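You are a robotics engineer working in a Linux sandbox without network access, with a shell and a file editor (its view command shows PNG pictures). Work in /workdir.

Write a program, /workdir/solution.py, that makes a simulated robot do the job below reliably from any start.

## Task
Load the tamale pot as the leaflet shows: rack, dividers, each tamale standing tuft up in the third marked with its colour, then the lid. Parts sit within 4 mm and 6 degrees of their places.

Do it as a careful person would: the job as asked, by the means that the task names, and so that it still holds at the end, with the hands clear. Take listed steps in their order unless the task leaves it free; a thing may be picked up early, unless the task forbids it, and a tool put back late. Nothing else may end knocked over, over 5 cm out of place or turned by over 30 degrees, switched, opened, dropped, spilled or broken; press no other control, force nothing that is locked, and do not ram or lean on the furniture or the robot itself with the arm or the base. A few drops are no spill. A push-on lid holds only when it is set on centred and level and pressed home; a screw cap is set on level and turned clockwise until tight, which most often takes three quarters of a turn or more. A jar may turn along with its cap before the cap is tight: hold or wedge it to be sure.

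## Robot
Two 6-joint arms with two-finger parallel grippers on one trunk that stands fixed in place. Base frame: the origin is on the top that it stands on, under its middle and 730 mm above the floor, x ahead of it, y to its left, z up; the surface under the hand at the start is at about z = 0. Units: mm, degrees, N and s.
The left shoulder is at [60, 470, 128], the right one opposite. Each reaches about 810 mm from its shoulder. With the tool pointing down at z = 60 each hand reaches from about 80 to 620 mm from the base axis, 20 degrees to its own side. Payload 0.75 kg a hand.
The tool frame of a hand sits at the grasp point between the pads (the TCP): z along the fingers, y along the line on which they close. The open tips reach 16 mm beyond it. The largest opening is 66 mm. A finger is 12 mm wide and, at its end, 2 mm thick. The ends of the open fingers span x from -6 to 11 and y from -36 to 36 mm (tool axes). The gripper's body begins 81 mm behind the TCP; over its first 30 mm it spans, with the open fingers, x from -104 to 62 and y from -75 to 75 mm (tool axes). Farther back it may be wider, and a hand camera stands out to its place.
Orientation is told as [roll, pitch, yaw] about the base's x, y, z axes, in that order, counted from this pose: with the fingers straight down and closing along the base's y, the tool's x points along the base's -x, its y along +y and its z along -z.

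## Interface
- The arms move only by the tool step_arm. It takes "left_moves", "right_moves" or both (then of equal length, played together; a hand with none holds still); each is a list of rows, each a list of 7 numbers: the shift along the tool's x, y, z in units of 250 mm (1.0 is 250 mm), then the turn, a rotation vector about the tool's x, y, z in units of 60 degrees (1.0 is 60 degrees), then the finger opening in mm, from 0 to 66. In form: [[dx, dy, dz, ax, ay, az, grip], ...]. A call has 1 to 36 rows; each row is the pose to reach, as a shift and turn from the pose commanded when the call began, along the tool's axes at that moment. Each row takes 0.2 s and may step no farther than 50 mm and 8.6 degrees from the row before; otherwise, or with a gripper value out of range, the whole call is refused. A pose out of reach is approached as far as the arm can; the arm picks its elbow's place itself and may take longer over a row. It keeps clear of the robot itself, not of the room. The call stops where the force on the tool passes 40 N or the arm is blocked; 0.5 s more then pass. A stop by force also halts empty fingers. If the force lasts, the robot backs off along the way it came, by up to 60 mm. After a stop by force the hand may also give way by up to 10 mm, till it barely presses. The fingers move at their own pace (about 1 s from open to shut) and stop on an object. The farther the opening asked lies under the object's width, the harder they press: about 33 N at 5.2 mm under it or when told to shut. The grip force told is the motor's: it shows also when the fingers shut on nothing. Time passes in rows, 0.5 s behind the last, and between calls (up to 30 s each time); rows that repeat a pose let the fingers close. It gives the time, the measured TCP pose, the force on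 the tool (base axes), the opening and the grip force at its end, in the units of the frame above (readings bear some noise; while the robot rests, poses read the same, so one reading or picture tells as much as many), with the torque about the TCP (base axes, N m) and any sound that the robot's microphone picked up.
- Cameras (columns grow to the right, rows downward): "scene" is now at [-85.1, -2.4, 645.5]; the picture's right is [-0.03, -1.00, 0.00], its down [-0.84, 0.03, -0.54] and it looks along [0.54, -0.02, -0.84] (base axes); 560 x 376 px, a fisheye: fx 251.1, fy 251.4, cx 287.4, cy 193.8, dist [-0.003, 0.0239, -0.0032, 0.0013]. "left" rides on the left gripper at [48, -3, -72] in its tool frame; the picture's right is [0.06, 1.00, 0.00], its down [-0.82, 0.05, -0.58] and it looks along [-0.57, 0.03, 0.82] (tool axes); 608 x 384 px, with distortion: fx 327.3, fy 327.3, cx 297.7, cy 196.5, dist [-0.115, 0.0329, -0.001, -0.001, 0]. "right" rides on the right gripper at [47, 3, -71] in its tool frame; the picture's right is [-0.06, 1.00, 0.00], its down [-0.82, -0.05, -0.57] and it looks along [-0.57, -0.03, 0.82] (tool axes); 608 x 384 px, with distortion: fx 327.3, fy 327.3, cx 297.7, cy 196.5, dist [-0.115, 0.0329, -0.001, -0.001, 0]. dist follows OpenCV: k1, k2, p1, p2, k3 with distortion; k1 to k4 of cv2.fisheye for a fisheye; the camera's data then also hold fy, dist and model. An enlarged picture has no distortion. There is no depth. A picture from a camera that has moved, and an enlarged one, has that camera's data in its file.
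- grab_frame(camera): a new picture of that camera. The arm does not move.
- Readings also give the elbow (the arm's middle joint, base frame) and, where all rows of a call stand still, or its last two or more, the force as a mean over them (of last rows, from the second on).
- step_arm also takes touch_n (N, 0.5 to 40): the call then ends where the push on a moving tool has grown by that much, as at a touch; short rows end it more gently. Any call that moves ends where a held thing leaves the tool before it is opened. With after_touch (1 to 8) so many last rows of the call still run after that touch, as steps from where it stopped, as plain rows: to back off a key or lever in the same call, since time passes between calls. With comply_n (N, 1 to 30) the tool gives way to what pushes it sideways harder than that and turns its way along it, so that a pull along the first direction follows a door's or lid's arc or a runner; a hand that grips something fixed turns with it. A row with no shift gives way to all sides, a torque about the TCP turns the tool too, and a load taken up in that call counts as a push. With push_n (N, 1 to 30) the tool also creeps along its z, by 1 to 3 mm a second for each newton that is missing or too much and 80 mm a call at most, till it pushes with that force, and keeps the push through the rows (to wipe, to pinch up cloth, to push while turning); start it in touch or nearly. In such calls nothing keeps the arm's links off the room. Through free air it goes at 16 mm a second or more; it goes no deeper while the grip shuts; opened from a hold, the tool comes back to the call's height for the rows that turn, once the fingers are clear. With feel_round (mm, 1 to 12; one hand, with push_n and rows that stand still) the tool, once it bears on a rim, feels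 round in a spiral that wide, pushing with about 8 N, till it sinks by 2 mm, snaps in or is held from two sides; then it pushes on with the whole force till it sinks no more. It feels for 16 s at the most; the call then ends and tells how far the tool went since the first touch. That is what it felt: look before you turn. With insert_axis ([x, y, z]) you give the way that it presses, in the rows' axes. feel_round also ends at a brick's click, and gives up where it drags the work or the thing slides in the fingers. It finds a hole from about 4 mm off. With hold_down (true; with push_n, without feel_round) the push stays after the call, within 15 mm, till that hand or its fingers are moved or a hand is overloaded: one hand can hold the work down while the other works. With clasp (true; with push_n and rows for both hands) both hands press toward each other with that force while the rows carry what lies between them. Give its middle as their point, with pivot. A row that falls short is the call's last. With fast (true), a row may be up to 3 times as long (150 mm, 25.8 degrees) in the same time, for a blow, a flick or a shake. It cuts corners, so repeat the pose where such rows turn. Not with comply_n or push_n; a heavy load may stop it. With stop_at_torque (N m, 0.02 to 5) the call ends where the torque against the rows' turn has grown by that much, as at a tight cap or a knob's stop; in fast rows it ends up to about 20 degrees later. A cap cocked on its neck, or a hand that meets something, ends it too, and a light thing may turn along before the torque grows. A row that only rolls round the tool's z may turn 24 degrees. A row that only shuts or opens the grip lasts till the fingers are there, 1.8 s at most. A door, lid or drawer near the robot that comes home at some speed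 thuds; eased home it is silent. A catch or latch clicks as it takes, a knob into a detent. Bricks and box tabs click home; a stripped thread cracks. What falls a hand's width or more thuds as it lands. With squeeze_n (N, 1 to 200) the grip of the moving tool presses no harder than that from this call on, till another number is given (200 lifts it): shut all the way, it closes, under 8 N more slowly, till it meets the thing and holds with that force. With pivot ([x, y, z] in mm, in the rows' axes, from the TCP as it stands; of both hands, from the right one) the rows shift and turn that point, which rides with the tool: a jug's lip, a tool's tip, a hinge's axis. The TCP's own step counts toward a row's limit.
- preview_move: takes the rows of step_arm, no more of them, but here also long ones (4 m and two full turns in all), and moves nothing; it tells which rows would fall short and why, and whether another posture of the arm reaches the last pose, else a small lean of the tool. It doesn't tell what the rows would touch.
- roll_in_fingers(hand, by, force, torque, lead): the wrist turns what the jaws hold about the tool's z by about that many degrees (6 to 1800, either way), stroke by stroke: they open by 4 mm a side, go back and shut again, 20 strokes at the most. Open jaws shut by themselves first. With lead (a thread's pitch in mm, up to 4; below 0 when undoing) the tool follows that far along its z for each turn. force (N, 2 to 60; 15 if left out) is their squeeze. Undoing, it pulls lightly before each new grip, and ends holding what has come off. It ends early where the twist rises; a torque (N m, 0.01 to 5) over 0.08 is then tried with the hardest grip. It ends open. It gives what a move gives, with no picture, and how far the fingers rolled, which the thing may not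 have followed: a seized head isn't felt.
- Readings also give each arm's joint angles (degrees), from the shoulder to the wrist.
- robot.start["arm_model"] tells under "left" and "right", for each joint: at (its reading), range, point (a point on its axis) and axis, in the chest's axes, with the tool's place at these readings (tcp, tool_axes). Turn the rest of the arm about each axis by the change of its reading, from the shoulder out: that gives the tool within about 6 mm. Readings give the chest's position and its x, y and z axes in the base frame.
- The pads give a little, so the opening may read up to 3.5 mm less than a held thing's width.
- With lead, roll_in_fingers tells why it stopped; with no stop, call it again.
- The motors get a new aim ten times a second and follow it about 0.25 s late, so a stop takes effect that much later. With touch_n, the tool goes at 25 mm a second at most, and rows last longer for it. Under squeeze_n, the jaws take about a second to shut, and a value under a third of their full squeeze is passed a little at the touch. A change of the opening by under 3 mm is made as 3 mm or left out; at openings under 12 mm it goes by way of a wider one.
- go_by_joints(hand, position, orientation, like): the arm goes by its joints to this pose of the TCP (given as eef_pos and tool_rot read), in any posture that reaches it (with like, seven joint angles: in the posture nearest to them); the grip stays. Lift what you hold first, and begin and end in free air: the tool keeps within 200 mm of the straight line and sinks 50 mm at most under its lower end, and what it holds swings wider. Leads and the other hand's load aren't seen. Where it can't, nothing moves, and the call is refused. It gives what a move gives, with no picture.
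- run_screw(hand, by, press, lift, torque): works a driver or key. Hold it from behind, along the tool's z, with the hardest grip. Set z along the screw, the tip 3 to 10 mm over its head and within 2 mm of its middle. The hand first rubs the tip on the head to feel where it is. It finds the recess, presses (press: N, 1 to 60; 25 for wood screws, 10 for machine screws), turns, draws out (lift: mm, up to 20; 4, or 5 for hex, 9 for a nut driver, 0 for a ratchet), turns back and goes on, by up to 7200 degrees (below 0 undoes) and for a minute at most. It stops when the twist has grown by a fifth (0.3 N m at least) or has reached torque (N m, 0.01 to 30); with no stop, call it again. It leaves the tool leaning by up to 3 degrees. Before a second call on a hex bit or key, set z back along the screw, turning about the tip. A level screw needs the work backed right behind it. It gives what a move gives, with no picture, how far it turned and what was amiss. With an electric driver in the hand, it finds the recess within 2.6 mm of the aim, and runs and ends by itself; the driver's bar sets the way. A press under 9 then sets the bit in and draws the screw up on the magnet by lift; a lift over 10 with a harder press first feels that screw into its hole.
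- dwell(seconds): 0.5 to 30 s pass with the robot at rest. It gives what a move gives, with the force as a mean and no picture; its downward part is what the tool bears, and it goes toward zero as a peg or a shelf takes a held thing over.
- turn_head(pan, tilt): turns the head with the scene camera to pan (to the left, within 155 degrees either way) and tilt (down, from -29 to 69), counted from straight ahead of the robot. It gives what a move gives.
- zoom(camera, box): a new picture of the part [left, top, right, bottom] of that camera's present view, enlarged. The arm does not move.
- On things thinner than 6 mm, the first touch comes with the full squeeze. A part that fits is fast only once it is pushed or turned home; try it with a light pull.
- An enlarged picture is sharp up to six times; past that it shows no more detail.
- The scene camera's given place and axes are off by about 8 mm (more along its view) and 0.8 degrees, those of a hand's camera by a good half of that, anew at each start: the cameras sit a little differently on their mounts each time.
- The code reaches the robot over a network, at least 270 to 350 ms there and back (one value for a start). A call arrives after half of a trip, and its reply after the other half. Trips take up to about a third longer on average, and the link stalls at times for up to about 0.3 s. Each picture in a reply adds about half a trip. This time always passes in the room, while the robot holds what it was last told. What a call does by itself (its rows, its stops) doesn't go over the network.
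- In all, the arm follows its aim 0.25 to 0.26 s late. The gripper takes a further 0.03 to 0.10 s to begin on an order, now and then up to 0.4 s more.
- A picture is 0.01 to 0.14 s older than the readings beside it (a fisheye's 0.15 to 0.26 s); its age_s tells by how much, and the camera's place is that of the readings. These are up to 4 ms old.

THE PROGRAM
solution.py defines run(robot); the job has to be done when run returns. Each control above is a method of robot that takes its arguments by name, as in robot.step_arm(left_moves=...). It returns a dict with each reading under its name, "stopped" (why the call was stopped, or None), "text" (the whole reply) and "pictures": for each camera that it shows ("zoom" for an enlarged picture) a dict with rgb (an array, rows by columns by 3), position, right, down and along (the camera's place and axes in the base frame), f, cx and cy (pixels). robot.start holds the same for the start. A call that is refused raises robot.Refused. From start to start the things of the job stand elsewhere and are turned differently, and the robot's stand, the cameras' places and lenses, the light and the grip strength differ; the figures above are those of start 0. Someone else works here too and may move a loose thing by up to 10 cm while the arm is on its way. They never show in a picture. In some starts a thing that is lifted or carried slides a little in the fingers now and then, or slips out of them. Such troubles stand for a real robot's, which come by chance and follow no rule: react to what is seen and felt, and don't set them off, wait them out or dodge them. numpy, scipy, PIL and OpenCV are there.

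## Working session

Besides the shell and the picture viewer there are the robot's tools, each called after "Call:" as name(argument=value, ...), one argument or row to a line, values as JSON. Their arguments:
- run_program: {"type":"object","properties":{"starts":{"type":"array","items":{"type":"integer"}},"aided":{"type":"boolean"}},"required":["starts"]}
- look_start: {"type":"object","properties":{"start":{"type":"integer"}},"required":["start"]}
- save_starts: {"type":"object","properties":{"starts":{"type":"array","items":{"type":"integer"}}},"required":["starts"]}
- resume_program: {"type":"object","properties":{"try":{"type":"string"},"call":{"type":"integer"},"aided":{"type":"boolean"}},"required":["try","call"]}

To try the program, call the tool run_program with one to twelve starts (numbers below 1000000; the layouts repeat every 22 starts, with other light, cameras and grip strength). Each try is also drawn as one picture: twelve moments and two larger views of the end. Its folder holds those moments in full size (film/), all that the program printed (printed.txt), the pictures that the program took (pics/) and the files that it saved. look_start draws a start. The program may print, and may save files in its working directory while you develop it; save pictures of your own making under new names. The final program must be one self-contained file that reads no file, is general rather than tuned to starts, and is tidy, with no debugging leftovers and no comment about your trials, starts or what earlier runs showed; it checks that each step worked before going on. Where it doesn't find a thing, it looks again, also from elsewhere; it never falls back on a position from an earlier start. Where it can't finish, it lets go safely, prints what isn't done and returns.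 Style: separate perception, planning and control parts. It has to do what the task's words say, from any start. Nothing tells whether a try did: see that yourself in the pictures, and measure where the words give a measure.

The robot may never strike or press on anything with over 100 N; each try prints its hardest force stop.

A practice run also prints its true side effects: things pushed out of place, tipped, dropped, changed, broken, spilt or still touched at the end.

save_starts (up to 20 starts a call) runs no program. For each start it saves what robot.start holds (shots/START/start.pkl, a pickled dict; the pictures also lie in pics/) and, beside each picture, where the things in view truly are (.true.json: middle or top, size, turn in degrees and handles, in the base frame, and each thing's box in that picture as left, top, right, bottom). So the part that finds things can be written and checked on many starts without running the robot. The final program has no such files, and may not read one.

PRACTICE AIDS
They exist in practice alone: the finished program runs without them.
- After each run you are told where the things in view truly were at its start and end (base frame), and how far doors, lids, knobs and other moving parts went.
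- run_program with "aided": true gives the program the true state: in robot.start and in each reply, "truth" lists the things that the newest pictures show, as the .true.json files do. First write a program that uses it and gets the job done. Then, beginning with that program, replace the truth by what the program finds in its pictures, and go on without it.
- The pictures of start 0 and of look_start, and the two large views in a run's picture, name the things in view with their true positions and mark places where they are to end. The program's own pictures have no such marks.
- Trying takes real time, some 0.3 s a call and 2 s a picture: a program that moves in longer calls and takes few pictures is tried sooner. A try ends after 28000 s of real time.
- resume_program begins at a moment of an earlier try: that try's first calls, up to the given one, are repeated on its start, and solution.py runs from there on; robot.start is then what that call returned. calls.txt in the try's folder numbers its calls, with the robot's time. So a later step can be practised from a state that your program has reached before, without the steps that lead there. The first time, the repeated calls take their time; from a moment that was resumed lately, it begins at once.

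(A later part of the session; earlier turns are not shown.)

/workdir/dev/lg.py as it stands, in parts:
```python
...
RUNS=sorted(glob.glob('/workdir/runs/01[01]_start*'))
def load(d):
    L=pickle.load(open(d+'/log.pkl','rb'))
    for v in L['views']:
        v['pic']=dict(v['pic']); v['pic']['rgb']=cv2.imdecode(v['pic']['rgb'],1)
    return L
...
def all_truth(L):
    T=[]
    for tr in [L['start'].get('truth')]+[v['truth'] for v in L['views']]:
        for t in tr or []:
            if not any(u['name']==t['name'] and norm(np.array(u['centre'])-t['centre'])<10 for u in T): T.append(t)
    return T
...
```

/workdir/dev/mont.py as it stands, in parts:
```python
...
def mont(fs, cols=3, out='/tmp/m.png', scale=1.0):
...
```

```bash
cd /workdir && cat src/24_tamale.py src/26_parts.py src/60_ctrl.py
```

```text
# ======================================================================================
# Perception: the board and the tamales
# ======================================================================================

def find_board(view, pot):
    """The board's pose, with x along its short side, from the edges of the wood under the pot."""
    wood, half = smooth(view.tinted(*WOOD), 0.8), np.array(BOARD_SIZE) / 2
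    sides = [(turn("z", angle), half[k % 2], half[1 - k % 2]) for k, angle in enumerate((0, 90, 180, 270))]
    points = np.concatenate([apply(side, grid([out], np.linspace(-run + 10, run - 10, 40), [0])) for side, out, run in sides])
    outward = np.repeat([side[:3, 0] for side, _, _ in sides], 40, axis=0)
    plan = Plan(shift(place_of(pot)), 600, 6.0)
    layer, found = plan.lay(view, wood), []
    for yaw in np.arange(-90, 90, 3):
        inner, outer = (plan.gather(layer, apply(turn("z", yaw), points + 12 * sign * outward)) for sign in (-1, 1))
        found.append((*plan.best(inner - outer, 200), yaw))
    _, place, yaw = max(found, key=lambda entry: entry[0])
    return fit_pose([view], lambda view, pose, reach: [
        match_edges(view, pose, wood, points, np.cross(UP, outward), outward, reach, 0.05)],
        place @ turn("z", yaw), [10, 10, 0.01, 0.01, 0.01, 3], (0, 0, 0), 15).pose


def beyond_board(board, places):
    """How far places lie outside the board's outline; negative on the board."""
    return (np.abs(apply(inv(board), places)[..., :2]) - np.array(BOARD_SIZE) / 2).max(-1)


def ground(board, places):
    return BOARD_TOP * (beyond_board(board, places) < 0)


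def widened(image):
    return smooth(cv2.dilate(image, np.ones((3, 3))), 0.8)


def facing(view, poses):
    """Poses of a round thing, turned about its axis so that x points towards the camera."""
    axis = poses[..., :3, 2]
    side = unit(np.cross(axis, place_of(view.pose) - place_of(poses)))
    return make_pose(np.stack([np.cross(side, axis), side, axis], -1), place_of(poses))


def tamale_radius(height):
    return np.interp(height, *TAMALE_PROFILE.T)


def tamale_rings(heights, half, count):
    height, angle = grid(heights, np.linspace(-half, half, count)).T
    return polar(tamale_radius(height), angle, height)


def tamale_score(view, poses, dye, husk, pot):
    """How well two bands and the husk between them show where these poses would have them."""
    poses, eye = facing(view, poses), place_of(inv(pot) @ view.pose)

    def shown(image, points):
        points = apply(poses, points)
        pixels = view.project(points)
        seen = view.shows(pixels) & past_pot(apply(inv(pot), points), eye)
        return (sample(image, pixels) * seen).sum(-1) / np.maximum(seen.sum(-1), 0.7 * seen.shape[-1])

    waist, neck = (shown(dye, polar(radius, np.linspace(-75, 75, 9), (low + high) / 2)) for low, high, radius in TAMALE_BANDS)
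    from_side = ramp((view.towards(place_of(poses)) * poses[..., :3, 0]).sum(-1), 0.3, 0.55)
    stray = from_side * shown(dye, tamale_rings([24, 53, 94], 55, 4))
    return np.cbrt(waist * (0.1 + 0.9 * neck) * shown(husk, tamale_rings([50, 58, 66], 55, 4))) * np.maximum(1 - 2 * stray, 0)


def resting_poses(board, places):
    """Tamales that stand, or lie in any direction, with their lower band over the given places."""
    band = np.mean(TAMALE_BANDS[0][:2])
    lying = turn("z", np.arange(0, 360, 12)) @ shift(-band, 0, TAMALE_RADIUS) @ turn("y", 90)
    floors = shift(places[:, 0], places[:, 1], ground(board, places))
    return (floors[:, None] @ np.concatenate([[np.eye(4)], lying])).reshape(-1, 4, 4)


def silhouette(view, pose, profile, heights):
    """Points on both outlines of a round thing, with the directions along and out of them."""
    eye = place_of(inv(pose) @ view.pose)
    radius = np.interp(heights, *profile.T)
    flare = (np.interp(heights + 1, *profile.T) - np.interp(heights - 1, *profile.T)) / 2
    cosine = (radius + flare * (eye[2] - heights)) / max(norm(eye[:2]), 1.0)
    heights, radius, flare, cosine = (np.tile(a[np.abs(cosine) < 0.85], 2) for a in (heights, radius, flare, cosine))
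    angle = bearing(eye) + np.degrees(np.arccos(cosine)) * np.repeat([-1, 1], len(cosine) // 2)
    points, outward = polar(radius, angle, heights), unit(polar(1.0, angle, -flare))
    return points, unit(np.cross(outward, eye - points)), outward


def fit_tamale(views, guess, colour, spread, rough):
    """A tamale's pose from its outline and the edges of its bands."""

    def match(view, pose, reach):
        eye = place_of(inv(pose) @ view.pose)
        signal = dye_signal(view, colour) / (view.rgb.mean(-1) + 20)
        for (low, high, radius), sign in itertools.product(TAMALE_BANDS, (-1, 1)):
            angles = bearing(eye) + np.linspace(-65, 65, int(0.7 * radius))
            m = match_edges(view, pose, signal, polar(radius, angles, high if sign > 0 else low), polar(1.0, angles + 90),
                            np.tile(sign * UP, (len(angles), 1)), reach, 0.015)
            yield m.only(sample(view.dyes[colour], m.pixels - 2 * m.normals) > 0.25)
        heights = np.r_[8:34:3, 45:75:2.5, 85:98:3]
        yield match_edges(view, pose, view.log, *silhouette(view, pose, TAMALE_PROFILE, heights), reach, 0.04, False)

    return fit_pose(views, match, guess, spread, (0, 0, 50), rough)


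def resting_spread(pose):
    return [6, 6, 0.6, 0.3, 0.3, 0.1] if tilt_of(pose) < 45 else [0.6, 6, 6, 8, 1.5, 0.1]


def best_tamales(views, colour, poses, pot, spread, most):
    """Of many poses, those that the pictures bear out best, each as (score, pose)."""
    dyes = [widened(view.dyes[colour]) for view in views]
    husks = [view.tinted(*HUSKS[colour]) for view in views]
    found, heights = [], np.arange(0, TAMALE_HEIGHT, 3)
    while len(poses) and len(found) < most:
        scores = np.array([tamale_score(view, poses, dye, husk, pot) for view, dye, husk in zip(views, dyes, husks)])
        keep = scores.max(0) > 0.5
        if not keep.any():
            break
        poses, scores = poses[keep], scores[:, keep]
        index = (np.maximum(scores - 0.25, 0) ** 2).sum(0).argmax()
        witnesses = [views[k] for k in np.argsort(-scores[:, index])[:2] if scores[k, index] > 0.5]
        pose = fit_tamale(witnesses, poses[index], colour, spread(poses[index]), 4).pose
        found.append((scores[:, index].max(), pose))
        for view, dye in zip(views, dyes):
            for pixel, radius in zip(view.project(apply(pose, polar(0.0, 0, heights))), tamale_radius(heights) + 3):
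                cv2.circle(dye, pixel.round().astype(int), int(radius * view.scale(place_of(pose))), 0, -1)
        poses = poses[norm(apply(poses, [[0, 0, 40]]) - apply(pose, [0, 0, 40]))[:, 0] > 30]
    return found


def find_tamales(views, colour, pot, board, near, radius, most):
    """The tamales of one colour that rest on the board or the table, each as (score, pose)."""
    plan, poses = Plan(shift(near[0], near[1], 33.0), radius, 3.0), []
    allowed = (norm(plan.points - place_of(plan.frame)) < radius) & (norm((plan.points - place_of(pot))[..., :2]) > POT_OUTER + 12)
    allowed &= plan.points[..., 0] < FARTHEST
    band = polar(TAMALE_BANDS[0][2], np.array([-50, 0, 50]), np.mean(TAMALE_BANDS[0][:2]))
    for view in views:
        dye, husk = widened(view.dyes[colour]), view.tinted(*HUSKS[colour])
        likely = plan.lay(view, dye * (cv2.dilate(husk, np.ones((13, 13))) > 0.5)) > 0.5
        some = resting_poses(board, plan.points[ndimage.maximum_filter(likely, 19) & allowed])
        some = some[evidence(view, dye, facing(view, some), band) > 0.25]
        poses.append(some[tamale_score(view, some, dye, husk, pot) > 0.5])
    return best_tamales(views, colour, np.concatenate(poses), pot, resting_spread, most)


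# ======================================================================================
# Perception: the rack, the dividers and the lid
# ======================================================================================

HOLES = np.concatenate([polar(radius, third + 60 + HOLE_SPAN / count * (np.arange(count) - (count - 1) / 2), RACK_DECK)
                        for third in THIRDS for radius, count in HOLE_RINGS])


def greyness(view):
    red, _, blue = np.moveaxis(view.log, -1, 0)
    return ramp(view.hsv[1], 0.42, 0.3) * ramp(red - blue, -0.14, -0.06) * ramp(view.hsv[2], 35, 60)


def hole_layer(view, plan):
    """How much darker than its surroundings each cell of the rack's deck is."""
    bright = plan.lay(view, view.log[..., 1].copy(), RACK_DECK)
    disc = cv2.getStructuringElement(cv2.MORPH_ELLIPSE, (2 * int(4.5 / plan.cell) + 1,) * 2)
    dark = np.minimum(cv2.morphologyEx(bright, cv2.MORPH_BLACKHAT, disc), 0.5)
    return smooth(dark, 1.4 / plan.cell) - smooth(dark, 3.5 / plan.cell)


def find_rack(view, guess, radius, yaws):
    """Search for the rack's pattern of holes, in the plane of its deck. Gives a score and a rough pose."""
    plan = Plan(guess, radius + RACK_RADIUS, 1.0)
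    layer = smooth(hole_layer(view, plan), 1.0)
    found = [(*plan.best(plan.gather(layer, apply(turn("z", yaw), HOLES)), radius), yaw) for yaw in yaws]
    score, pose, yaw = max(found, key=lambda entry: entry[0])
    return score, pose @ turn("z", yaw)


def fit_rack(views, guess, spread, rough):
    """The rack's pose from the middles of its holes."""

    def match(view, pose, reach):
        plan = Plan(pose, RACK_RADIUS, 0.5)
        layer, radius = hole_layer(view, plan), min(reach / view.scale(place_of(pose)) + 0.5, 6.0)
        offsets = grid(*[np.arange(-6, 6.1, 0.25)] * 2, [0])
        near = HOLES[:, None] + offsets[norm(offsets) <= radius]
        values = sample(layer, (near[..., 1::-1] - plan.axis[0]) / plan.cell)
        found = near[np.arange(len(HOLES)), values.argmax(1)]
        keep = (values.max(1) > 0.05) & (norm(found - HOLES) < radius - 0.3)
        pixels = view.project(apply(pose, found))
        return [Matches(view, HOLES, pixels, np.tile(way, (len(HOLES), 1))).only(keep & view.shows(pixels, 6)) for way in np.eye(2)]

    return fit_pose(views, match, guess, spread, (0, 0, RACK_DECK), rough)


def find_lid(view, guess, radius):
    """Search for a grey disc with a dark knob. Gives a score and a rough pose."""
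    plan, angles = Plan(guess, radius + LID_RADIUS, 2.0), np.arange(0, 360, 6)
    grey, bright = greyness(view), view.log[..., 1].copy()
    disc = np.mean([plan.gather(plan.lay(view, grey, z), polar(r, angles)) for r, z in ((45, 17), (65, 13), (85, 10))], 0)
    knob = plan.lay(view, bright, (KNOB_LOW + LID_HEIGHT) / 2)
    around = plan.gather(knob, polar(34.0, angles)) - plan.gather(knob, polar(*grid([4, 8, 12], angles).T))
    return plan.best(disc * ramp(around, 0.2, 1.2), radius)


def fit_lid(views, guess, spread, rough):
    """The lid's pose from its rim and the outline of its knob."""

    def match(view, pose, reach):
        near = bearing(place_of(inv(pose) @ view.pose))
        for (radius, height), angles, image in (
                (LID_RIM, np.arange(0, 360, 5.0), view.log),
                (KNOB_TOP, near + np.arange(110, 251, 10.0), -view.log[..., 1]),
                (KNOB_FOOT, near + np.r_[-90:-39:10.0, 40:91:10.0], -view.log[..., 1])):
            yield match_edges(view, pose, image, polar(radius, angles, height), polar(1.0, angles + 90),
                              polar(1.0, angles), reach, 0.04, image.ndim == 2)

    return fit_pose(views, match, guess, spread, (0, 0, KNOB_LOW), rough)


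def divider_edges(lowest):
    """The top, the two ends and the foot of a divider: points, the direction along, the direction out."""
    half, ahead = DIVIDER_LENGTH / 2, np.array([1.0, 0, 0])
    across, heights = np.linspace(-half + 5, half - 5, 18), np.linspace(lowest + 6, DIVIDER_HEIGHT - 5, 18)
    return [(grid(across, [0], [DIVIDER_HEIGHT]), ahead, UP), (grid([-half], [0], heights), UP, -ahead),
            (grid([half], [0], heights), UP, ahead), (grid(across, [0], [0]), ahead, -UP)]


def find_dividers(view, board, near, radius):
    """Dividers that stand upright along the board's short side, each as (score, rough pose)."""
    plan = Plan(upright([near[0], near[1], BOARD_TOP], yaw_of(board)), radius, 2.0)
    places = plan.points[beyond_board(board, plan.points) < -20]
    poses = upright(places[view.shows(view.project(places + DIVIDER_HEIGHT * UP))], yaw_of(board))
    slopes = np.concatenate([cv2.Sobel(smooth(view.log, 1.0), -1, *way, scale=1 / 8) for way in ((1, 0), (0, 1))], -1)
    scores = np.ones(len(poses))
    for points, along, _ in divider_edges(STAND_HEIGHT)[:3]:
        pixels = view.project(apply(poses, points))
        way = unit(pixels[:, -1] - pixels[:, 0])[:, None, None]
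        down, right = sample(slopes[..., 3:].copy(), pixels), sample(slopes[..., :3].copy(), pixels)
        across, lengthwise = norm(down * way[..., 0] - right * way[..., 1]), norm(right * way[..., 0] + down * way[..., 1])
        scores = scores * ramp(across - 1.5 * lengthwise, 0.005, 0.05).mean(-1)
        poses, scores = poses[scores > 0.1], scores[scores > 0.1]
    found = []
    while len(poses):
        found.append((np.cbrt(scores.max()), poses[scores.argmax()]))
        apart = (np.abs(apply(inv(found[-1][1]), place_of(poses))[:, :2]) > (DIVIDER_LENGTH, 30)).any(-1)
        poses, scores = poses[apart], scores[apart]
    return found


def fit_divider(views, guess, spread, rough, lowest):
    """A divider's pose from its edges above the height `lowest`."""

    def match(view, pose, reach):
        eye = place_of(inv(pose) @ view.pose)
        for points, along, outward in divider_edges(lowest)[:3 if lowest else 4]:
            away = (eye - points[0]) @ outward > 0
            points = points + [0, DIVIDER_THICKNESS / 2 * np.sign(eye[1]) * (-1 if away else 1), 0]
            yield match_edges(view, pose, view.log, points, along, outward, reach, 0.02, False)

    return fit_pose(views, match, guess, spread, (0, 0, DIVIDER_HEIGHT - 15), rough)


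# ======================================================================================
# Control
# ======================================================================================

def read_pose(readings, hand):
    angles = Rotation.from_euler("xyz", readings[f"{hand}_tool_rot"], degrees=True)
    return make_pose(angles.as_matrix() @ FINGERS_DOWN, readings[f"{hand}_eef_pos"])


class Arm:
    """Moves one arm along true joint angles, making up for reading errors, sag and friction."""

    # How far a joint's aim has to lead it, when it turns the negative and the positive way.
    LEADS = np.array([[-0.18, -1.0, -0.8, -0.17, -0.3, -0.22], [0.18, -0.25, -0.15, 0.17, 0.25, 0.22]])
    ROW_TURN = 7.5

    def __init__(self, robot, name, calibration):
        self.robot, self.name, self.calibration = robot, name, calibration
        self.chain = calibration.chains[name]
        self.leads, self.lead = self.LEADS.copy(), self.LEADS.mean(0)
        self.aim = None
        self.note(robot.start)
        self.opening = self.width

    def note(self, readings):
        self.read = self.chain.joints(read_pose(readings, self.name))
        self.width = readings[f"{self.name}_grip_width"]
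        self.grip_force = readings[f"{self.name}_grasp_force"]

    @property
    def joints(self):
        return self.read + self.calibration.offsets(self.name)

    @property
    def pose(self):
        return self.chain.pose(self.joints)

    def anchor(self):
        """Aim at the place where the arm is, so that the aim is known. The tool has to be free."""
        aim = self.chain.pose(self.read + self.lead)
        angles = Rotation.from_matrix(aim[:3, :3] @ FINGERS_DOWN).as_euler("xyz", degrees=True)
        self.note(self.robot.go_by_joints(hand=self.name, position=place_of(aim).tolist(), orientation=angles.tolist(),
                                          like=np.insert(self.read, 2, 0.0).tolist()))
        self.aim = aim

    def send(self, aims, **options):
        for first in range(0, len(aims), 36):
            part = aims[first:first + 36]
            rows = [[*step, self.opening] for step in (to_step(inv(self.aim) @ part) / np.repeat([250, 60], 3)).tolist()]
            readings = self.robot.step_arm(**{f"{self.name}_moves": rows}, **options)
            self.note(readings)
            self.aim = part[-1]
            if readings["stopped"]:
                self.aim = self.chain.pose(self.read + self.lead)
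                raise Trouble(f"the {self.name} arm was stopped: {readings['stopped']}")

    def follow(self, path, speed):
        """Pass through a dense list of joint angles, at up to `speed` mm a second, easing in and out."""
        wanted = np.asarray(path) - self.calibration.offsets(self.name)
        aims, reached = [self.chain.joints(self.aim)], self.read.copy()
        ways = np.zeros(6, int)
        for joints in wanted:
            moves = np.abs(joints - reached) > 0.04
            ways = np.where(moves, joints > reached, ways)
            aims.append(np.where(moves, joints + self.leads[ways, np.arange(6)], aims[-1]))
            reached = np.where(moves, joints, reached)
        aims, before = np.array(aims), self.read
        poses = self.chain.pose(aims)
        steps = to_step(inv(poses[:-1]) @ poses[1:])
        cost = np.max([norm(steps[:, :3]) / (0.2 * speed), norm(steps[:, 3:]) / self.ROW_TURN,
                       np.abs(np.diff(aims, axis=0)).max(1) / 9], axis=0)
        gone = np.concatenate([[0], np.cumsum(cost + 1e-6)])
        count = int(np.ceil(gone[-1] + 1.5)) if gone[-1] > 1 else 1
        pace = np.minimum(np.minimum(np.arange(1, count + 1), np.arange(count, 0, -1)) / 2.2, 1)
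        marks = gone[-1] * np.cumsum(pace) / pace.sum()
        self.send(self.chain.pose(np.column_stack([np.interp(marks, gone, column) for column in aims.T])))
        self.lead = aims[-1] - self.read
        usual = (np.abs(self.read - before) > 0.3) & (np.abs(self.lead - self.leads[ways, np.arange(6)]) < 0.9)
        self.leads[ways[usual], usual] += 0.5 * (self.lead[usual] - self.leads[ways[usual], usual])

    def grip(self, opening, **options):
        self.opening = float(opening)
        self.send(np.array([self.aim] * 2), **options)


class Eyes:
    """Takes pictures and gives them their calibrated poses."""

    def __init__(self, robot, calibration):
        self.robot, self.calibration = robot, calibration
        self.scene = None

    def view(self, camera, picture):
        return View(camera, picture, self.calibration.camera_pose(camera, told_pose(picture)))

    def look(self, camera):
        view = self.view(camera, self.robot.grab_frame(camera=camera)["pictures"][camera])
        if camera == "scene":
            self.scene = view
        return view

    def zoom(self, point, span):
        """An enlarged scene picture, about `span` mm wide at a point."""
        self.scene.pose = self.calibration.camera_pose("scene", self.scene.told)
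        point = np.asarray(point, float)
        half = min(span / 2 * self.scene.scale(point), self.scene.size.min() / 2 - 1)
        middle = np.clip(self.scene.project(point), half, self.scene.size - half)
        box = np.round([*(middle - half), *(middle + half)]).astype(int).tolist()
        return self.view("scene", self.robot.zoom(camera="scene", box=box)["pictures"]["zoom"])
```

```bash
cd /workdir && cat dev/build.sh dev/harness.py dev/e5.py dev/lg.py dev/t7.py dev/mkcal.py dev/t16.py dev/t17.py; ls runs; ls runs/011_start0 | head -30
```

```text
#!/bin/bash
cd /workdir
cat src/*.py > dev/core.py
if [ -n "$1" ]; then cat dev/core.py dev/harness.py dev/$1.py > solution.py; else cp dev/core.py solution.py; fi
python3 -c "import solution"

# ---- development harness (not part of the final program) ----
import pickle, time, traceback, os
LOG = dict(views=[], notes=[])
class Spy:
    def __init__(self, robot):
        self._r = robot; self.start = robot.start; self.Refused = robot.Refused; self.truth = {}; self.n = 0; self.clock = 0; self.last = robot.start
    def __getattr__(self, name):
        f = getattr(self._r, name)
        def call(**kw):
            self.n += 1
            r = f(**kw)
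            if 'clock' in r: self.clock = r['clock']; self.last = r
            if r.get('pictures'):
                self.truth = r.get('truth')
                for k, p in r['pictures'].items():
                    q = dict(p); ok, q['rgb'] = cv2.imencode('.png', p['rgb'])
                    LOG['views'].append(dict(n=self.n, camera=kw.get('camera'), kind=k, pic=q, truth=r.get('truth'), tag=LOG.get('tag'), extra=LOG.pop('extra', None),
                                             width={h: self.last[h + '_grip_width'] for h in ('left', 'right')}))
            if r.get('stopped'): print('   [call %d stopped: %s]' % (self.n, r['stopped']))
            for line in r['text'].split('\n'):
                if any(w in line for w in ('sound', 'heard', 'microphone', 'short')): print('   [call %d: %s]' % (self.n, line))
            return r
        return call
def dump():
    with open('log.pkl', 'wb') as f: pickle.dump(LOG, f)
np.set_printoptions(suppress=True, linewidth=200, precision=2)
def run(robot):
    robot=Spy(robot); s=robot.start; LOG['start']={k:v for k,v in s.items()}
    try: work(robot,s)
    finally: dump()
def work(robot,s):
    hands=('left','right')
    chains={h:Chain(s['arm_model'][h],np.array(s['chest position'])) for h in hands}
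    mounts={h:inv(read_pose(s,h))@told_pose(s['pictures'][h]) for h in hands}
    cal=Calibration(chains,mounts); eyes=Eyes(robot,cal); arms={h:Arm(robot,h,cal) for h in hands}
    def goto(a,M,speed=220):
        a.follow(np.linspace(a.joints,a.chain.joints(M),30)[1:],speed)
    def park(h):
        sg=1 if h=='left' else -1
        goto(arms[h],shift(300,sg*560,340)@pointing(sg*20,10))
    for h,a in arms.items():
        print(h,a.read,s[h+'_joint angles']); a.anchor(); print(a.read); park(h)
    robot.turn_head(pan=0,tilt=64)
    LOG['tag']='wide'; v=eyes.look('scene')
    LOG['tag']='tile'
    for x,y in [(430,300),(200,260),(450,-330),(230,-330),(60,-250),(100,0),(330,-150),(480,0)]: eyes.zoom([x,y,50],380)
    LOG['tag']='pot'; eyes.zoom([332,-2,130],270)
    for h,a in arms.items():
        sg=1 if h=='left' else -1
        for az,lean,spin,d in [(60,15,0,230),(60,12,65,190),(60,12,-65,190),(85,35,-20,240),(35,35,20,240),(60,0,0,300),(60,25,0,150),(60,28,100,230),(60,28,-100,230)]:
            R=pointing(-sg*az,lean,-sg*spin); C=R@mounts[h]
            M=shift(np.array([332,-2,135])-apply(C,np.array([0,-0.3,1])*d))@R
            M[2,3]=max(M[2,3],225)
            q=a.chain.joints(M)
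            if a.chain.slack(q)<0: print('skip',az,lean,spin,d,q); continue
            goto(a,M); print(h,place_of(M),a.lead,place_of(a.pose)-place_of(M)); eyes.look(h)
        LOG['tag']='misc'
        spots=[(250,230,0),(430,310,0),(440,110,0),(140,120,0)] if h=='left' else [(420,-60,0),(400,-240,0),(400,-400,0),(230,-280,0),(150,-100,0),(200,-450,0),(70,-260,0)]
        for x,y,z in spots:
            az=bearing(np.array([x,y])-a.chain.shoulder[:2]); lean=20 if x>300 else 0
            M=shift(x,y,210 if abs(y)<200 and x>300 else 185)@pointing(az,lean)
            goto(a,shift(0,0,50)@M); goto(a,M); print(h,place_of(M),a.lead,place_of(a.pose)-place_of(M)); eyes.look(h); goto(a,shift(0,0,50)@M)
        park(h); LOG['tag']='pot'
import sys, pickle, glob, time
sys.path.insert(0,'/workdir/dev')
from core import *
from mont import mont
np.set_printoptions(suppress=True, linewidth=200, precision=2)
RUNS=sorted(glob.glob('/workdir/runs/01[01]_start*'))
def load(d):
    L=pickle.load(open(d+'/log.pkl','rb'))
    for v in L['views']:
        v['pic']=dict(v['pic']); v['pic']['rgb']=cv2.imdecode(v['pic']['rgb'],1)
    return L
def setup(L):
    s=L['start']; hands=('left','right')
    chains={h:Chain(s['arm_model'][h],np.array(s['chest position'])) for h in hands}
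    mounts={h:inv(read_pose(s,h))@told_pose(s['pictures'][h]) for h in hands}
    return Calibration(chains,mounts)
def mk(cal,v):
    return View(v['camera'],v['pic'],cal.camera_pose(v['camera'],told_pose(v['pic'])))
def dots(img,px,col=(255,255,0),k=1):
    for p in np.round(np.asarray(px).reshape(-1,2)*k+(k-1)/2).astype(int):
        if 0<=p[0]<img.shape[1] and 0<=p[1]<img.shape[0]: img[p[1],p[0]]=col
    return img
POT_TRUE=upright([332,-2,9],0)
def cals(): return pickle.load(open('/workdir/dev/cals.pkl','rb'))
def all_truth(L):
    T=[]
    for tr in [L['start'].get('truth')]+[v['truth'] for v in L['views']]:
        for t in tr or []:
            if not any(u['name']==t['name'] and norm(np.array(u['centre'])-t['centre'])<10 for u in T): T.append(t)
    return T
def tamale_truth(t):
    c=np.array(t['centre'],float)
    if t['tilt']<45: return shift(c-[0,0,50])
    a=t['yaw']+90; want=-90 if c[1]<-440 and c[0]<560 else (180 if c[0]<200 else 0)
    if abs(wrap(a-want))>90: a+=180
    return shift(c)@turn('z',a)@turn('y',90)@shift(0,0,-50)
from lg import *
import core
ORDERS=[dict(pink=180,red=60,green=-60),dict(pink=180,red=-60,green=60)]
def calib(L,verbose=True,draw=None):
    cal=setup(L); vs=[v for v in L['views'] if v['tag']=='pot']
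    t=time.time()
    wide=mk(cal,L['views'][0])
    pot,thirds=find_pot(wide,np.array([330,0,0]),200,np.arange(0,360,10),ORDERS)
    if verbose: print('wide',place_of(pot),yaw_of(pot),thirds,time.time()-t)
    out=[]
    for i,v in enumerate(vs):
        view=mk(cal,v); t=time.time()
        first=not any(s[0]==v['camera'] for s in cal.sightings)
        if i==0: guess=pot; 
        else: guess=cal.pot
        rough=5
        if first:
            guess,_=find_pot(view,place_of(guess),60,yaw_of(guess)+np.arange(-12,13,3),[thirds]); rough=8
            if guess is None: print('not found'); continue
        fit=fit_pot([view],guess,thirds,[20,20,20,5,5,5],rough)
        if i==0: cal.first_pot=upright([*place_of(fit.pose)[:2],BOARD_TOP],yaw_of(fit.pose))
        pred=to_step(inv(cal.pot@shift(0,0,MARK_LEVEL))@fit.pose@shift(0,0,MARK_LEVEL))
        if fit.support>30: cal.add(view,fit); cal.solve()
        if verbose: print(v['camera'],fit.support,pred,np.sqrt(np.diag(inv(fit.information))),'%.2f'%(time.time()-t))
        out.append((view,fit))
    return cal,thirds,out
if __name__=='__main__':
    L=load(RUNS[int(sys.argv[1])]); cal,thirds,out=calib(L)
    print(cal.misfits()); print(cal.errors); print(place_of(cal.pot),yaw_of(cal.pot))
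    ims=[]
    for view,fit in out[:6]:
        im=cv2.resize(view.rgb.astype(np.uint8),None,fx=2,fy=2,interpolation=cv2.INTER_CUBIC)
        for a in thirds.values():
            for size in (MARK_INSIDE,MARK_OUTSIDE)[:1 if view.camera!='scene' else 2]:
                dots(im,view.project(apply(fit.pose,mark_outline(a,*size)[0])),k=2)
        ims.append(im[:500,200:1000] if view.camera!='scene' else im[300:1000,200:1000])
    mont(ims[:4],2)
from t7 import *
C={}
for d in RUNS:
    L=load(d); cal,thirds,out=calib(L,False); C[d]=cal
    print(d[-8:],place_of(cal.pot),'%.2f'%yaw_of(cal.pot),min(f.support for v,f in out),'%.1f'%norm(cal.misfits()).max(),cal.errors['scene'],cal.errors['left'][12:],cal.errors['right'][12:])
pickle.dump(C,open('/workdir/dev/cals.pkl','wb'))
from lg import *
C=cals()
for d in RUNS:
    L=load(d); cal=C[d]; G=cal.pot@inv(POT_TRUE); T=all_truth(L); board=find_board(mk(cal,L['views'][0]),cal.pot)
    lid=[t for t in T if 'lid' in t['name']][0]; rack=[t for t in T if 'rack' in t['name']][0]
    V=[mk(cal,v) for v in L['views']]; print(d[-7:])
    t0=time.time(); R=[find_lid(v,shift(300,0,9),600) for v in V[:9]]; k=int(np.argmax([r[0] for r in R]))
    f=fit_lid([V[1]],R[k][1],[8,8,3,3,3,.1],6)
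    print('  lid',np.array([r[0] for r in R]),k,f.support,apply(inv(G)@f.pose,[0,0,21.5])-lid['centre'],'%.1f'%tilt_of(f.pose),lid['tilt'],'%.1fs'%(time.time()-t0),end='')
    f=fit_lid([V[18]],R[k][1],[8,8,3,3,3,.1],6); print(' hand',f.support,apply(inv(G)@f.pose,[0,0,21.5])-lid['centre'],'%.1f'%tilt_of(f.pose))
    t0=time.time(); R=[find_rack(v,shift(*c,6),190,np.arange(0,120,3)) for v,c in zip(V[1:5],[(430,300),(200,260),(450,-330),(230,-330)])]; k=int(np.argmax([r[0] for r in R]))
    print('  rack',np.array([r[0] for r in R])*10,k,'%.1fs'%(time.time()-t0),end='')
    for v in (V[2],V[18]):
        f=fit_rack([v],R[k][1] if v is V[2] else f.pose,[6,6,5,5,5,3],5); Q=inv(G)@f.pose
        print(' |',f.support,apply(Q,[0,0,54])-rack['centre'],'%.1f'%wrap(yaw_of(Q)-rack['yaw']-90,120),'%.1f'%tilt_of(Q),rack['tilt'],end='')
    print(); t0=time.time()
    for i in (3,7):
        R=find_dividers(V[i],board,[300,0],450); print('  div',i,'%.1fs'%(time.time()-t0),[('%.2f'%s,np.round(place_of(inv(G)@P)[:2])) for s,P in R[:5]])
    for s,P in R[:3]:
        f=fit_divider([V[7]],P,[4,4,.3,2,.3,1],4,18); Q=inv(G)@f.pose; print('     ',f.support,apply(Q,[0,0,49]),to_step(Q)[3:],end='')
    print()
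from lg import *
C=cals(); ims=[]
d=RUNS[0]; L=load(d); cal=C[d]; G=cal.pot@inv(POT_TRUE)
for i in (7,31,32,33):
    view=mk(cal,L['views'][i]); k=3
    im=cv2.resize(view.rgb.astype(np.uint8),None,fx=k,fy=k,interpolation=cv2.INTER_CUBIC); al=[]
    for y in (-170,-240,-310):
        P=G@shift(447,y,58)@turn('x',-2)@shift(0,0,-49)
        px=view.project(apply(P,np.concatenate([e[0][::2] for e in divider_edges(0)]+[grid([-41.5,41.5],[0],[0,98])])))*k+1; al.append(px)
        for p in px: cv2.circle(im,p.round().astype(int),1,(255,0,0),-1)
    c=np.concatenate(al).mean(0).astype(int)
    im=cv2.copyMakeBorder(im,500,500,500,500,cv2.BORDER_CONSTANT); ims.append(im[c[1]+200:c[1]+800,c[0]+120:c[0]+880])
mont(ims[:4],2)
002_start1
004_start0
005_start0
006_start1
006_start2
007_start3
008_start1
009_start1
010_start1
011_start0
011_start11
011_start13
011_start15
011_start16
011_start19
011_start21
011_start4
011_start7
011_start9
calls.txt
film
film.png
log.pkl
pics
printed.txt
solution.py
```

View /workdir/start0/pics/000_scene.png

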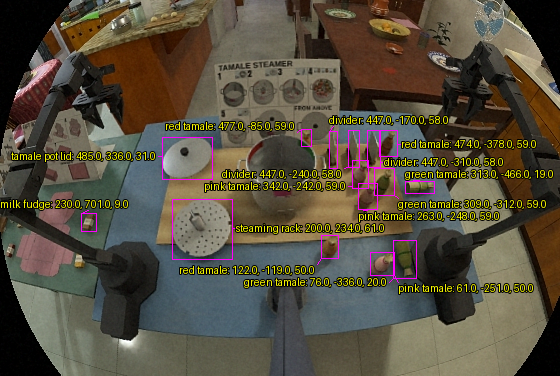

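```bash
cd /workdir && cat dev/mont.py && cat > dev/t18.py <<'E'
from lg import *
L=load(RUNS[1])
mont([L['views'][i]['pic']['rgb'] for i in (8,9,2,7)],2)
for t in all_truth(L): print(t)
E
cd dev && python3 t18.py
```

```text
import sys
from PIL import Image, ImageDraw
def mont(fs, cols=3, out='/tmp/m.png', scale=1.0):
    ims=[Image.open(f).convert('RGB') if isinstance(f,str) else Image.fromarray(f) for f in fs]
    if scale!=1: ims=[i.resize((int(i.width*scale),int(i.height*scale)),Image.LANCZOS) for i in ims]
    w=max(i.width for i in ims); h=max(i.height for i in ims)
    rows=(len(ims)+cols-1)//cols
    W=Image.new('RGB',(w*cols,h*rows))
    for k,i in enumerate(ims):
        W.paste(i,(w*(k%cols),h*(k//cols)))
        if isinstance(fs[k],str): ImageDraw.Draw(W).text((w*(k%cols)+3,h*(k//cols)+3),fs[k].split('/')[-1],fill=(255,255,0))
    W.save(out)
if __name__=='__main__':
    mont(sys.argv[3:],int(sys.argv[1]),scale=float(sys.argv[2]))
{'name': 'steaming rack', 'centre': [200.0, 234.0, 61.0], 'size': [176.0, 176.0, 108.0], 'yaw': -173.0, 'tilt': 5, 'foot_top_z': [-4.0, 125.0]}
{'name': 'divider', 'centre': [447.0, -170.0, 58.0], 'size': [83.0, 2.0, 98.0], 'yaw': 0.0, 'tilt': 2, 'foot_top_z': [9.0, 107.0]}
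{'name': 'divider', 'centre': [447.0, -240.0, 58.0], 'size': [83.0, 2.0, 98.0], 'yaw': 0.0, 'tilt': 2, 'foot_top_z': [9.0, 107.0]}
{'name': 'divider', 'centre': [447.0, -310.0, 58.0], 'size': [83.0, 2.0, 98.0], 'yaw': 0.0, 'tilt': 2, 'foot_top_z': [9.0, 107.0]}
{'name': 'green tamale', 'centre': [313.0, -466.0, 19.0], 'size': [39.0, 39.0, 100.0], 'yaw': -179.0, 'tilt': 90, 'foot_top_z': [-5.0, 43.0]}
{'name': 'green tamale', 'centre': [76.0, -336.0, 20.0], 'size': [39.0, 39.0, 100.0], 'yaw': 90.0, 'tilt': 90, 'foot_top_z': [-4.0, 43.0]}
{'name': 'green tamale', 'centre': [309.0, -312.0, 59.0], 'size': [39.0, 39.0, 100.0], 'yaw': -20.0, 'tilt': 0, 'foot_top_z': [9.0, 109.0]}
{'name': 'red tamale', 'centre': [122.0, -119.0, 50.0], 'size': [39.0, 39.0, 100.0], 'yaw': -177.0, 'tilt': 0, 'foot_top_z': [0.0, 100.0]}
{'name': 'red tamale', 'centre': [477.0, -85.0, 59.0], 'size': [39.0, 39.0, 100.0], 'yaw': 92.0, 'tilt': 0, 'foot_top_z': [9.0, 109.0]}
{'name': 'red tamale', 'centre': [474.0, -378.0, 59.0], 'size': [39.0, 39.0, 100.0], 'yaw': 99.0, 'tilt': 0, 'foot_top_z': [9.0, 109.0]}
{'name': 'pink tamale', 'centre': [61.0, -251.0, 50.0], 'size': [39.0, 39.0, 100.0], 'yaw': 36.0, 'tilt': 0, 'foot_top_z': [0.0, 100.0]}
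{'name': 'pink tamale', 'centre': [263.0, -248.0, 59.0], 'size': [39.0, 39.0, 100.0], 'yaw': -169.0, 'tilt': 0, 'foot_top_z': [9.0, 109.0]}
{'name': 'pink tamale', 'centre': [342.0, -242.0, 59.0], 'size': [39.0, 39.0, 100.0], 'yaw': -74.0, 'tilt': 0, 'foot_top_z': [9.0, 109.0]}
{'name': 'tamale pot lid', 'centre': [485.0, 336.0, 31.0], 'size': [190.0, 190.0, 43.0], 'yaw': 13.0, 'tilt': 0, 'foot_top_z': [9.0, 52.0]}
{'name': 'milk fudge', 'centre': [230.0, 701.0, 9.0], 'size': [58.0, 34.0, 17.0], 'yaw': 176.0, 'tilt': 0, 'foot_top_z': [0.0, 17.0]}
{'name': 'coconut bar', 'centre': [90.0, 691.0, 9.0], 'size': [58.0, 34.0, 17.0], 'yaw': -175.0, 'tilt': 0, 'foot_top_z': [0.0, 17.0]}
{'name': 'tamale pot', 'centre': [332.0, -2.0, 80.0], 'size': [242.0, 188.0, 142.0], 'yaw': -90.0, 'tilt': 0, 'foot_top_z': [9.0, 151.0]}
{'name': 'steamer board', 'centre': [337.0, -2.0, 14.0], 'size': [780.0, 360.0, 27.0], 'yaw': -90.0, 'tilt': 0, 'foot_top_z': [0.0, 27.0]}
{'name': 'tamale steamer leaflet', 'centre': [620.0, -2.0, 133.0], 'size': [420.0, 193.0, 265.0], 'yaw': -90.0, 'tilt': 0, 'foot_top_z': [0.0, 265.0]}
```

View /tmp/m.png

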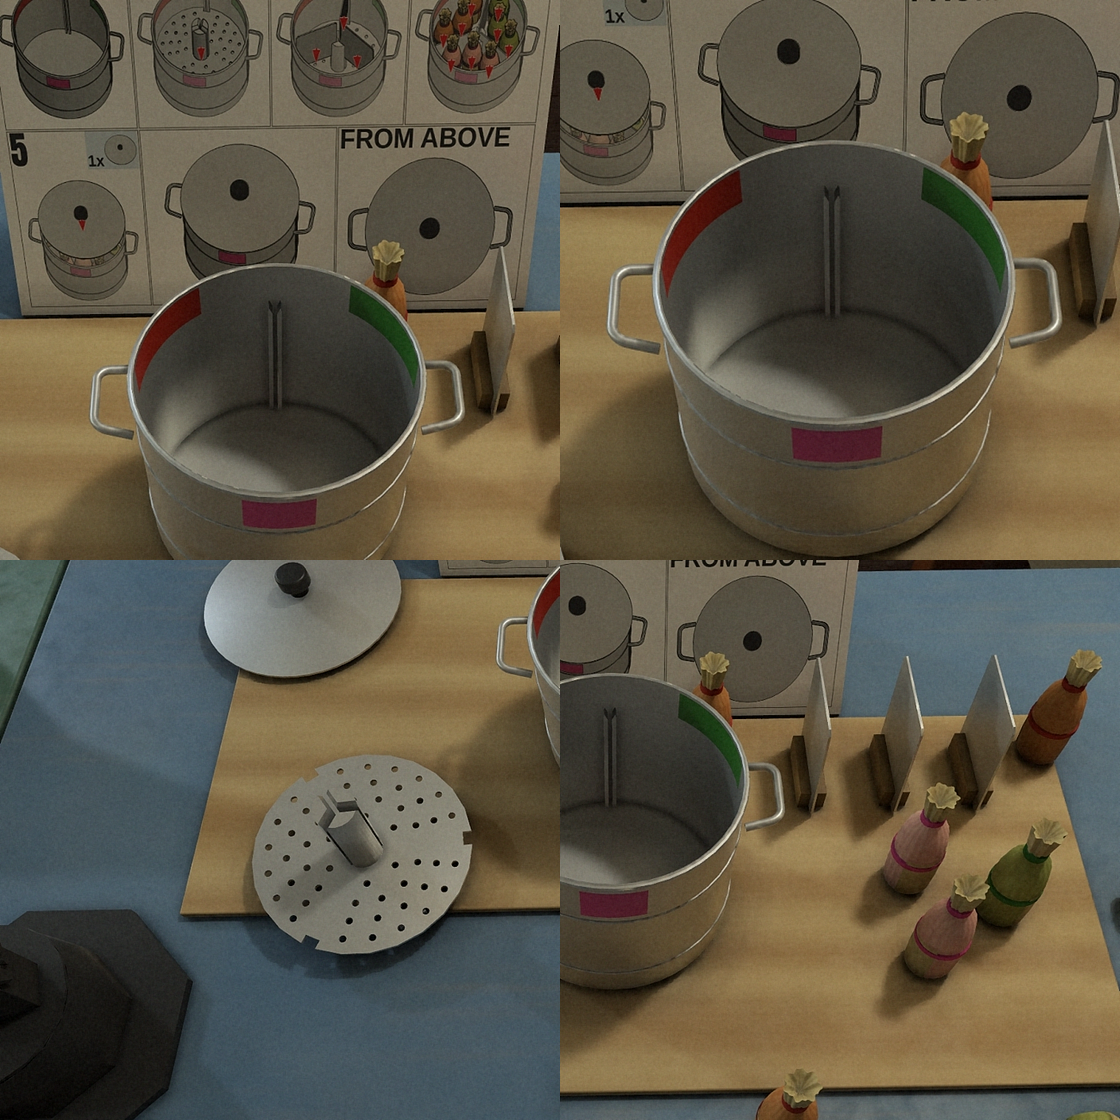

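```bash
cd /workdir && ls runs/*/pics | head -80; cat runs/002_start1/calls.txt | head -20
```

```text
runs/002_start1/pics:
000_left.json
000_left.png
000_right.json
000_right.png
000_scene.json
000_scene.png

runs/004_start0/pics:
000_left.json
000_left.png
000_right.json
000_right.png
000_scene.json
000_scene.png
001_zoom.json
001_zoom.png
002_zoom.json
002_zoom.png
003_zoom.json
003_zoom.png
004_zoom.json
004_zoom.png
005_zoom.json
005_zoom.png
006_zoom.json
006_zoom.png

runs/005_start0/pics:
000_left.json
000_left.png
000_right.json
000_right.png
000_scene.json
000_scene.png
001_zoom.json
001_zoom.png
002_zoom.json
002_zoom.png
004_left.json
004_left.png
005_zoom.json
005_zoom.png
008_left.json
008_left.png
009_zoom.json
009_zoom.png
014_right.json
014_right.png
015_zoom.json
015_zoom.png
017_right.json
017_right.png
018_zoom.json
018_zoom.png
021_right.json
021_right.png
022_zoom.json
022_zoom.png

runs/006_start1/pics:
000_left.json
000_left.png
000_right.json
000_right.png
000_scene.json
000_scene.png
001_zoom.json
001_zoom.png
002_zoom.json
002_zoom.png
003_zoom.json
003_zoom.png
004_zoom.json
004_zoom.png
005_zoom.json
005_zoom.png
006_zoom.json
006_zoom.png
007_zoom.jsoncat: runs/002_start1/calls.txt: No such file or directory
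```

```bash
cd /workdir && python3 dev/mont.py 3 0.8 runs/004_start0/pics/00[1-6]_zoom.png
```

```text
(no output)
```

View /tmp/m.png

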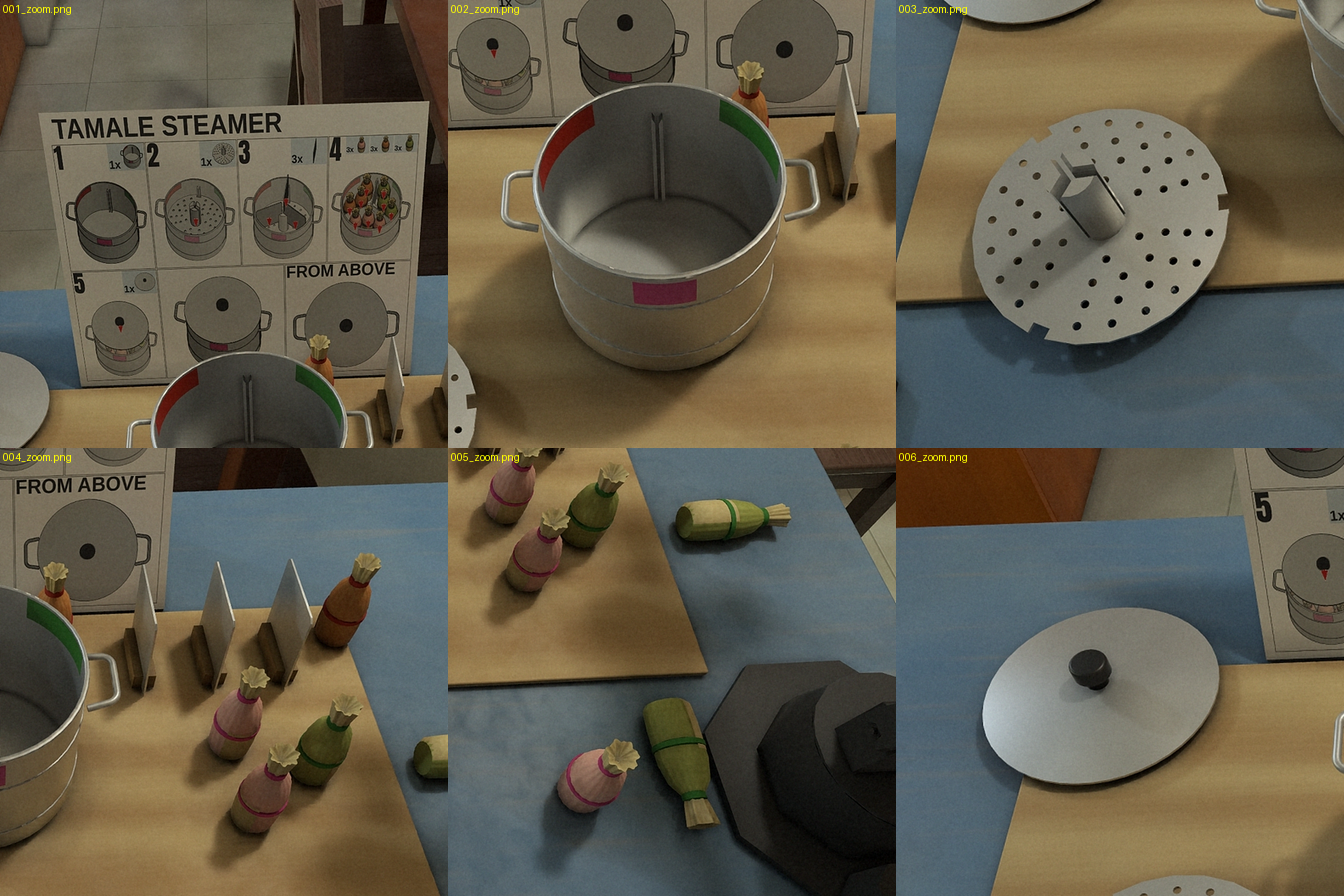

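```bash
cd /workdir && python3 - <<'E'
from PIL import Image
import glob
a=Image.open('runs/004_start0/pics/001_zoom.png').crop((300,170,530,330)).resize((920,640),Image.LANCZOS); a.save('/tmp/m.png')
E
python3 dev/mont.py 4 0.55 runs/005_start0/pics/00[1-9]_*.png runs/005_start0/pics/01*_*.png; cp /tmp/m.png /tmp/m2.png; python3 - <<'E'
from PIL import Image
a=Image.open('/workdir/runs/004_start0/pics/001_zoom.png').crop((300,170,530,330)).resize((920,640),Image.LANCZOS); a.save('/tmp/m.png')
E
```

```text
(no output)
```

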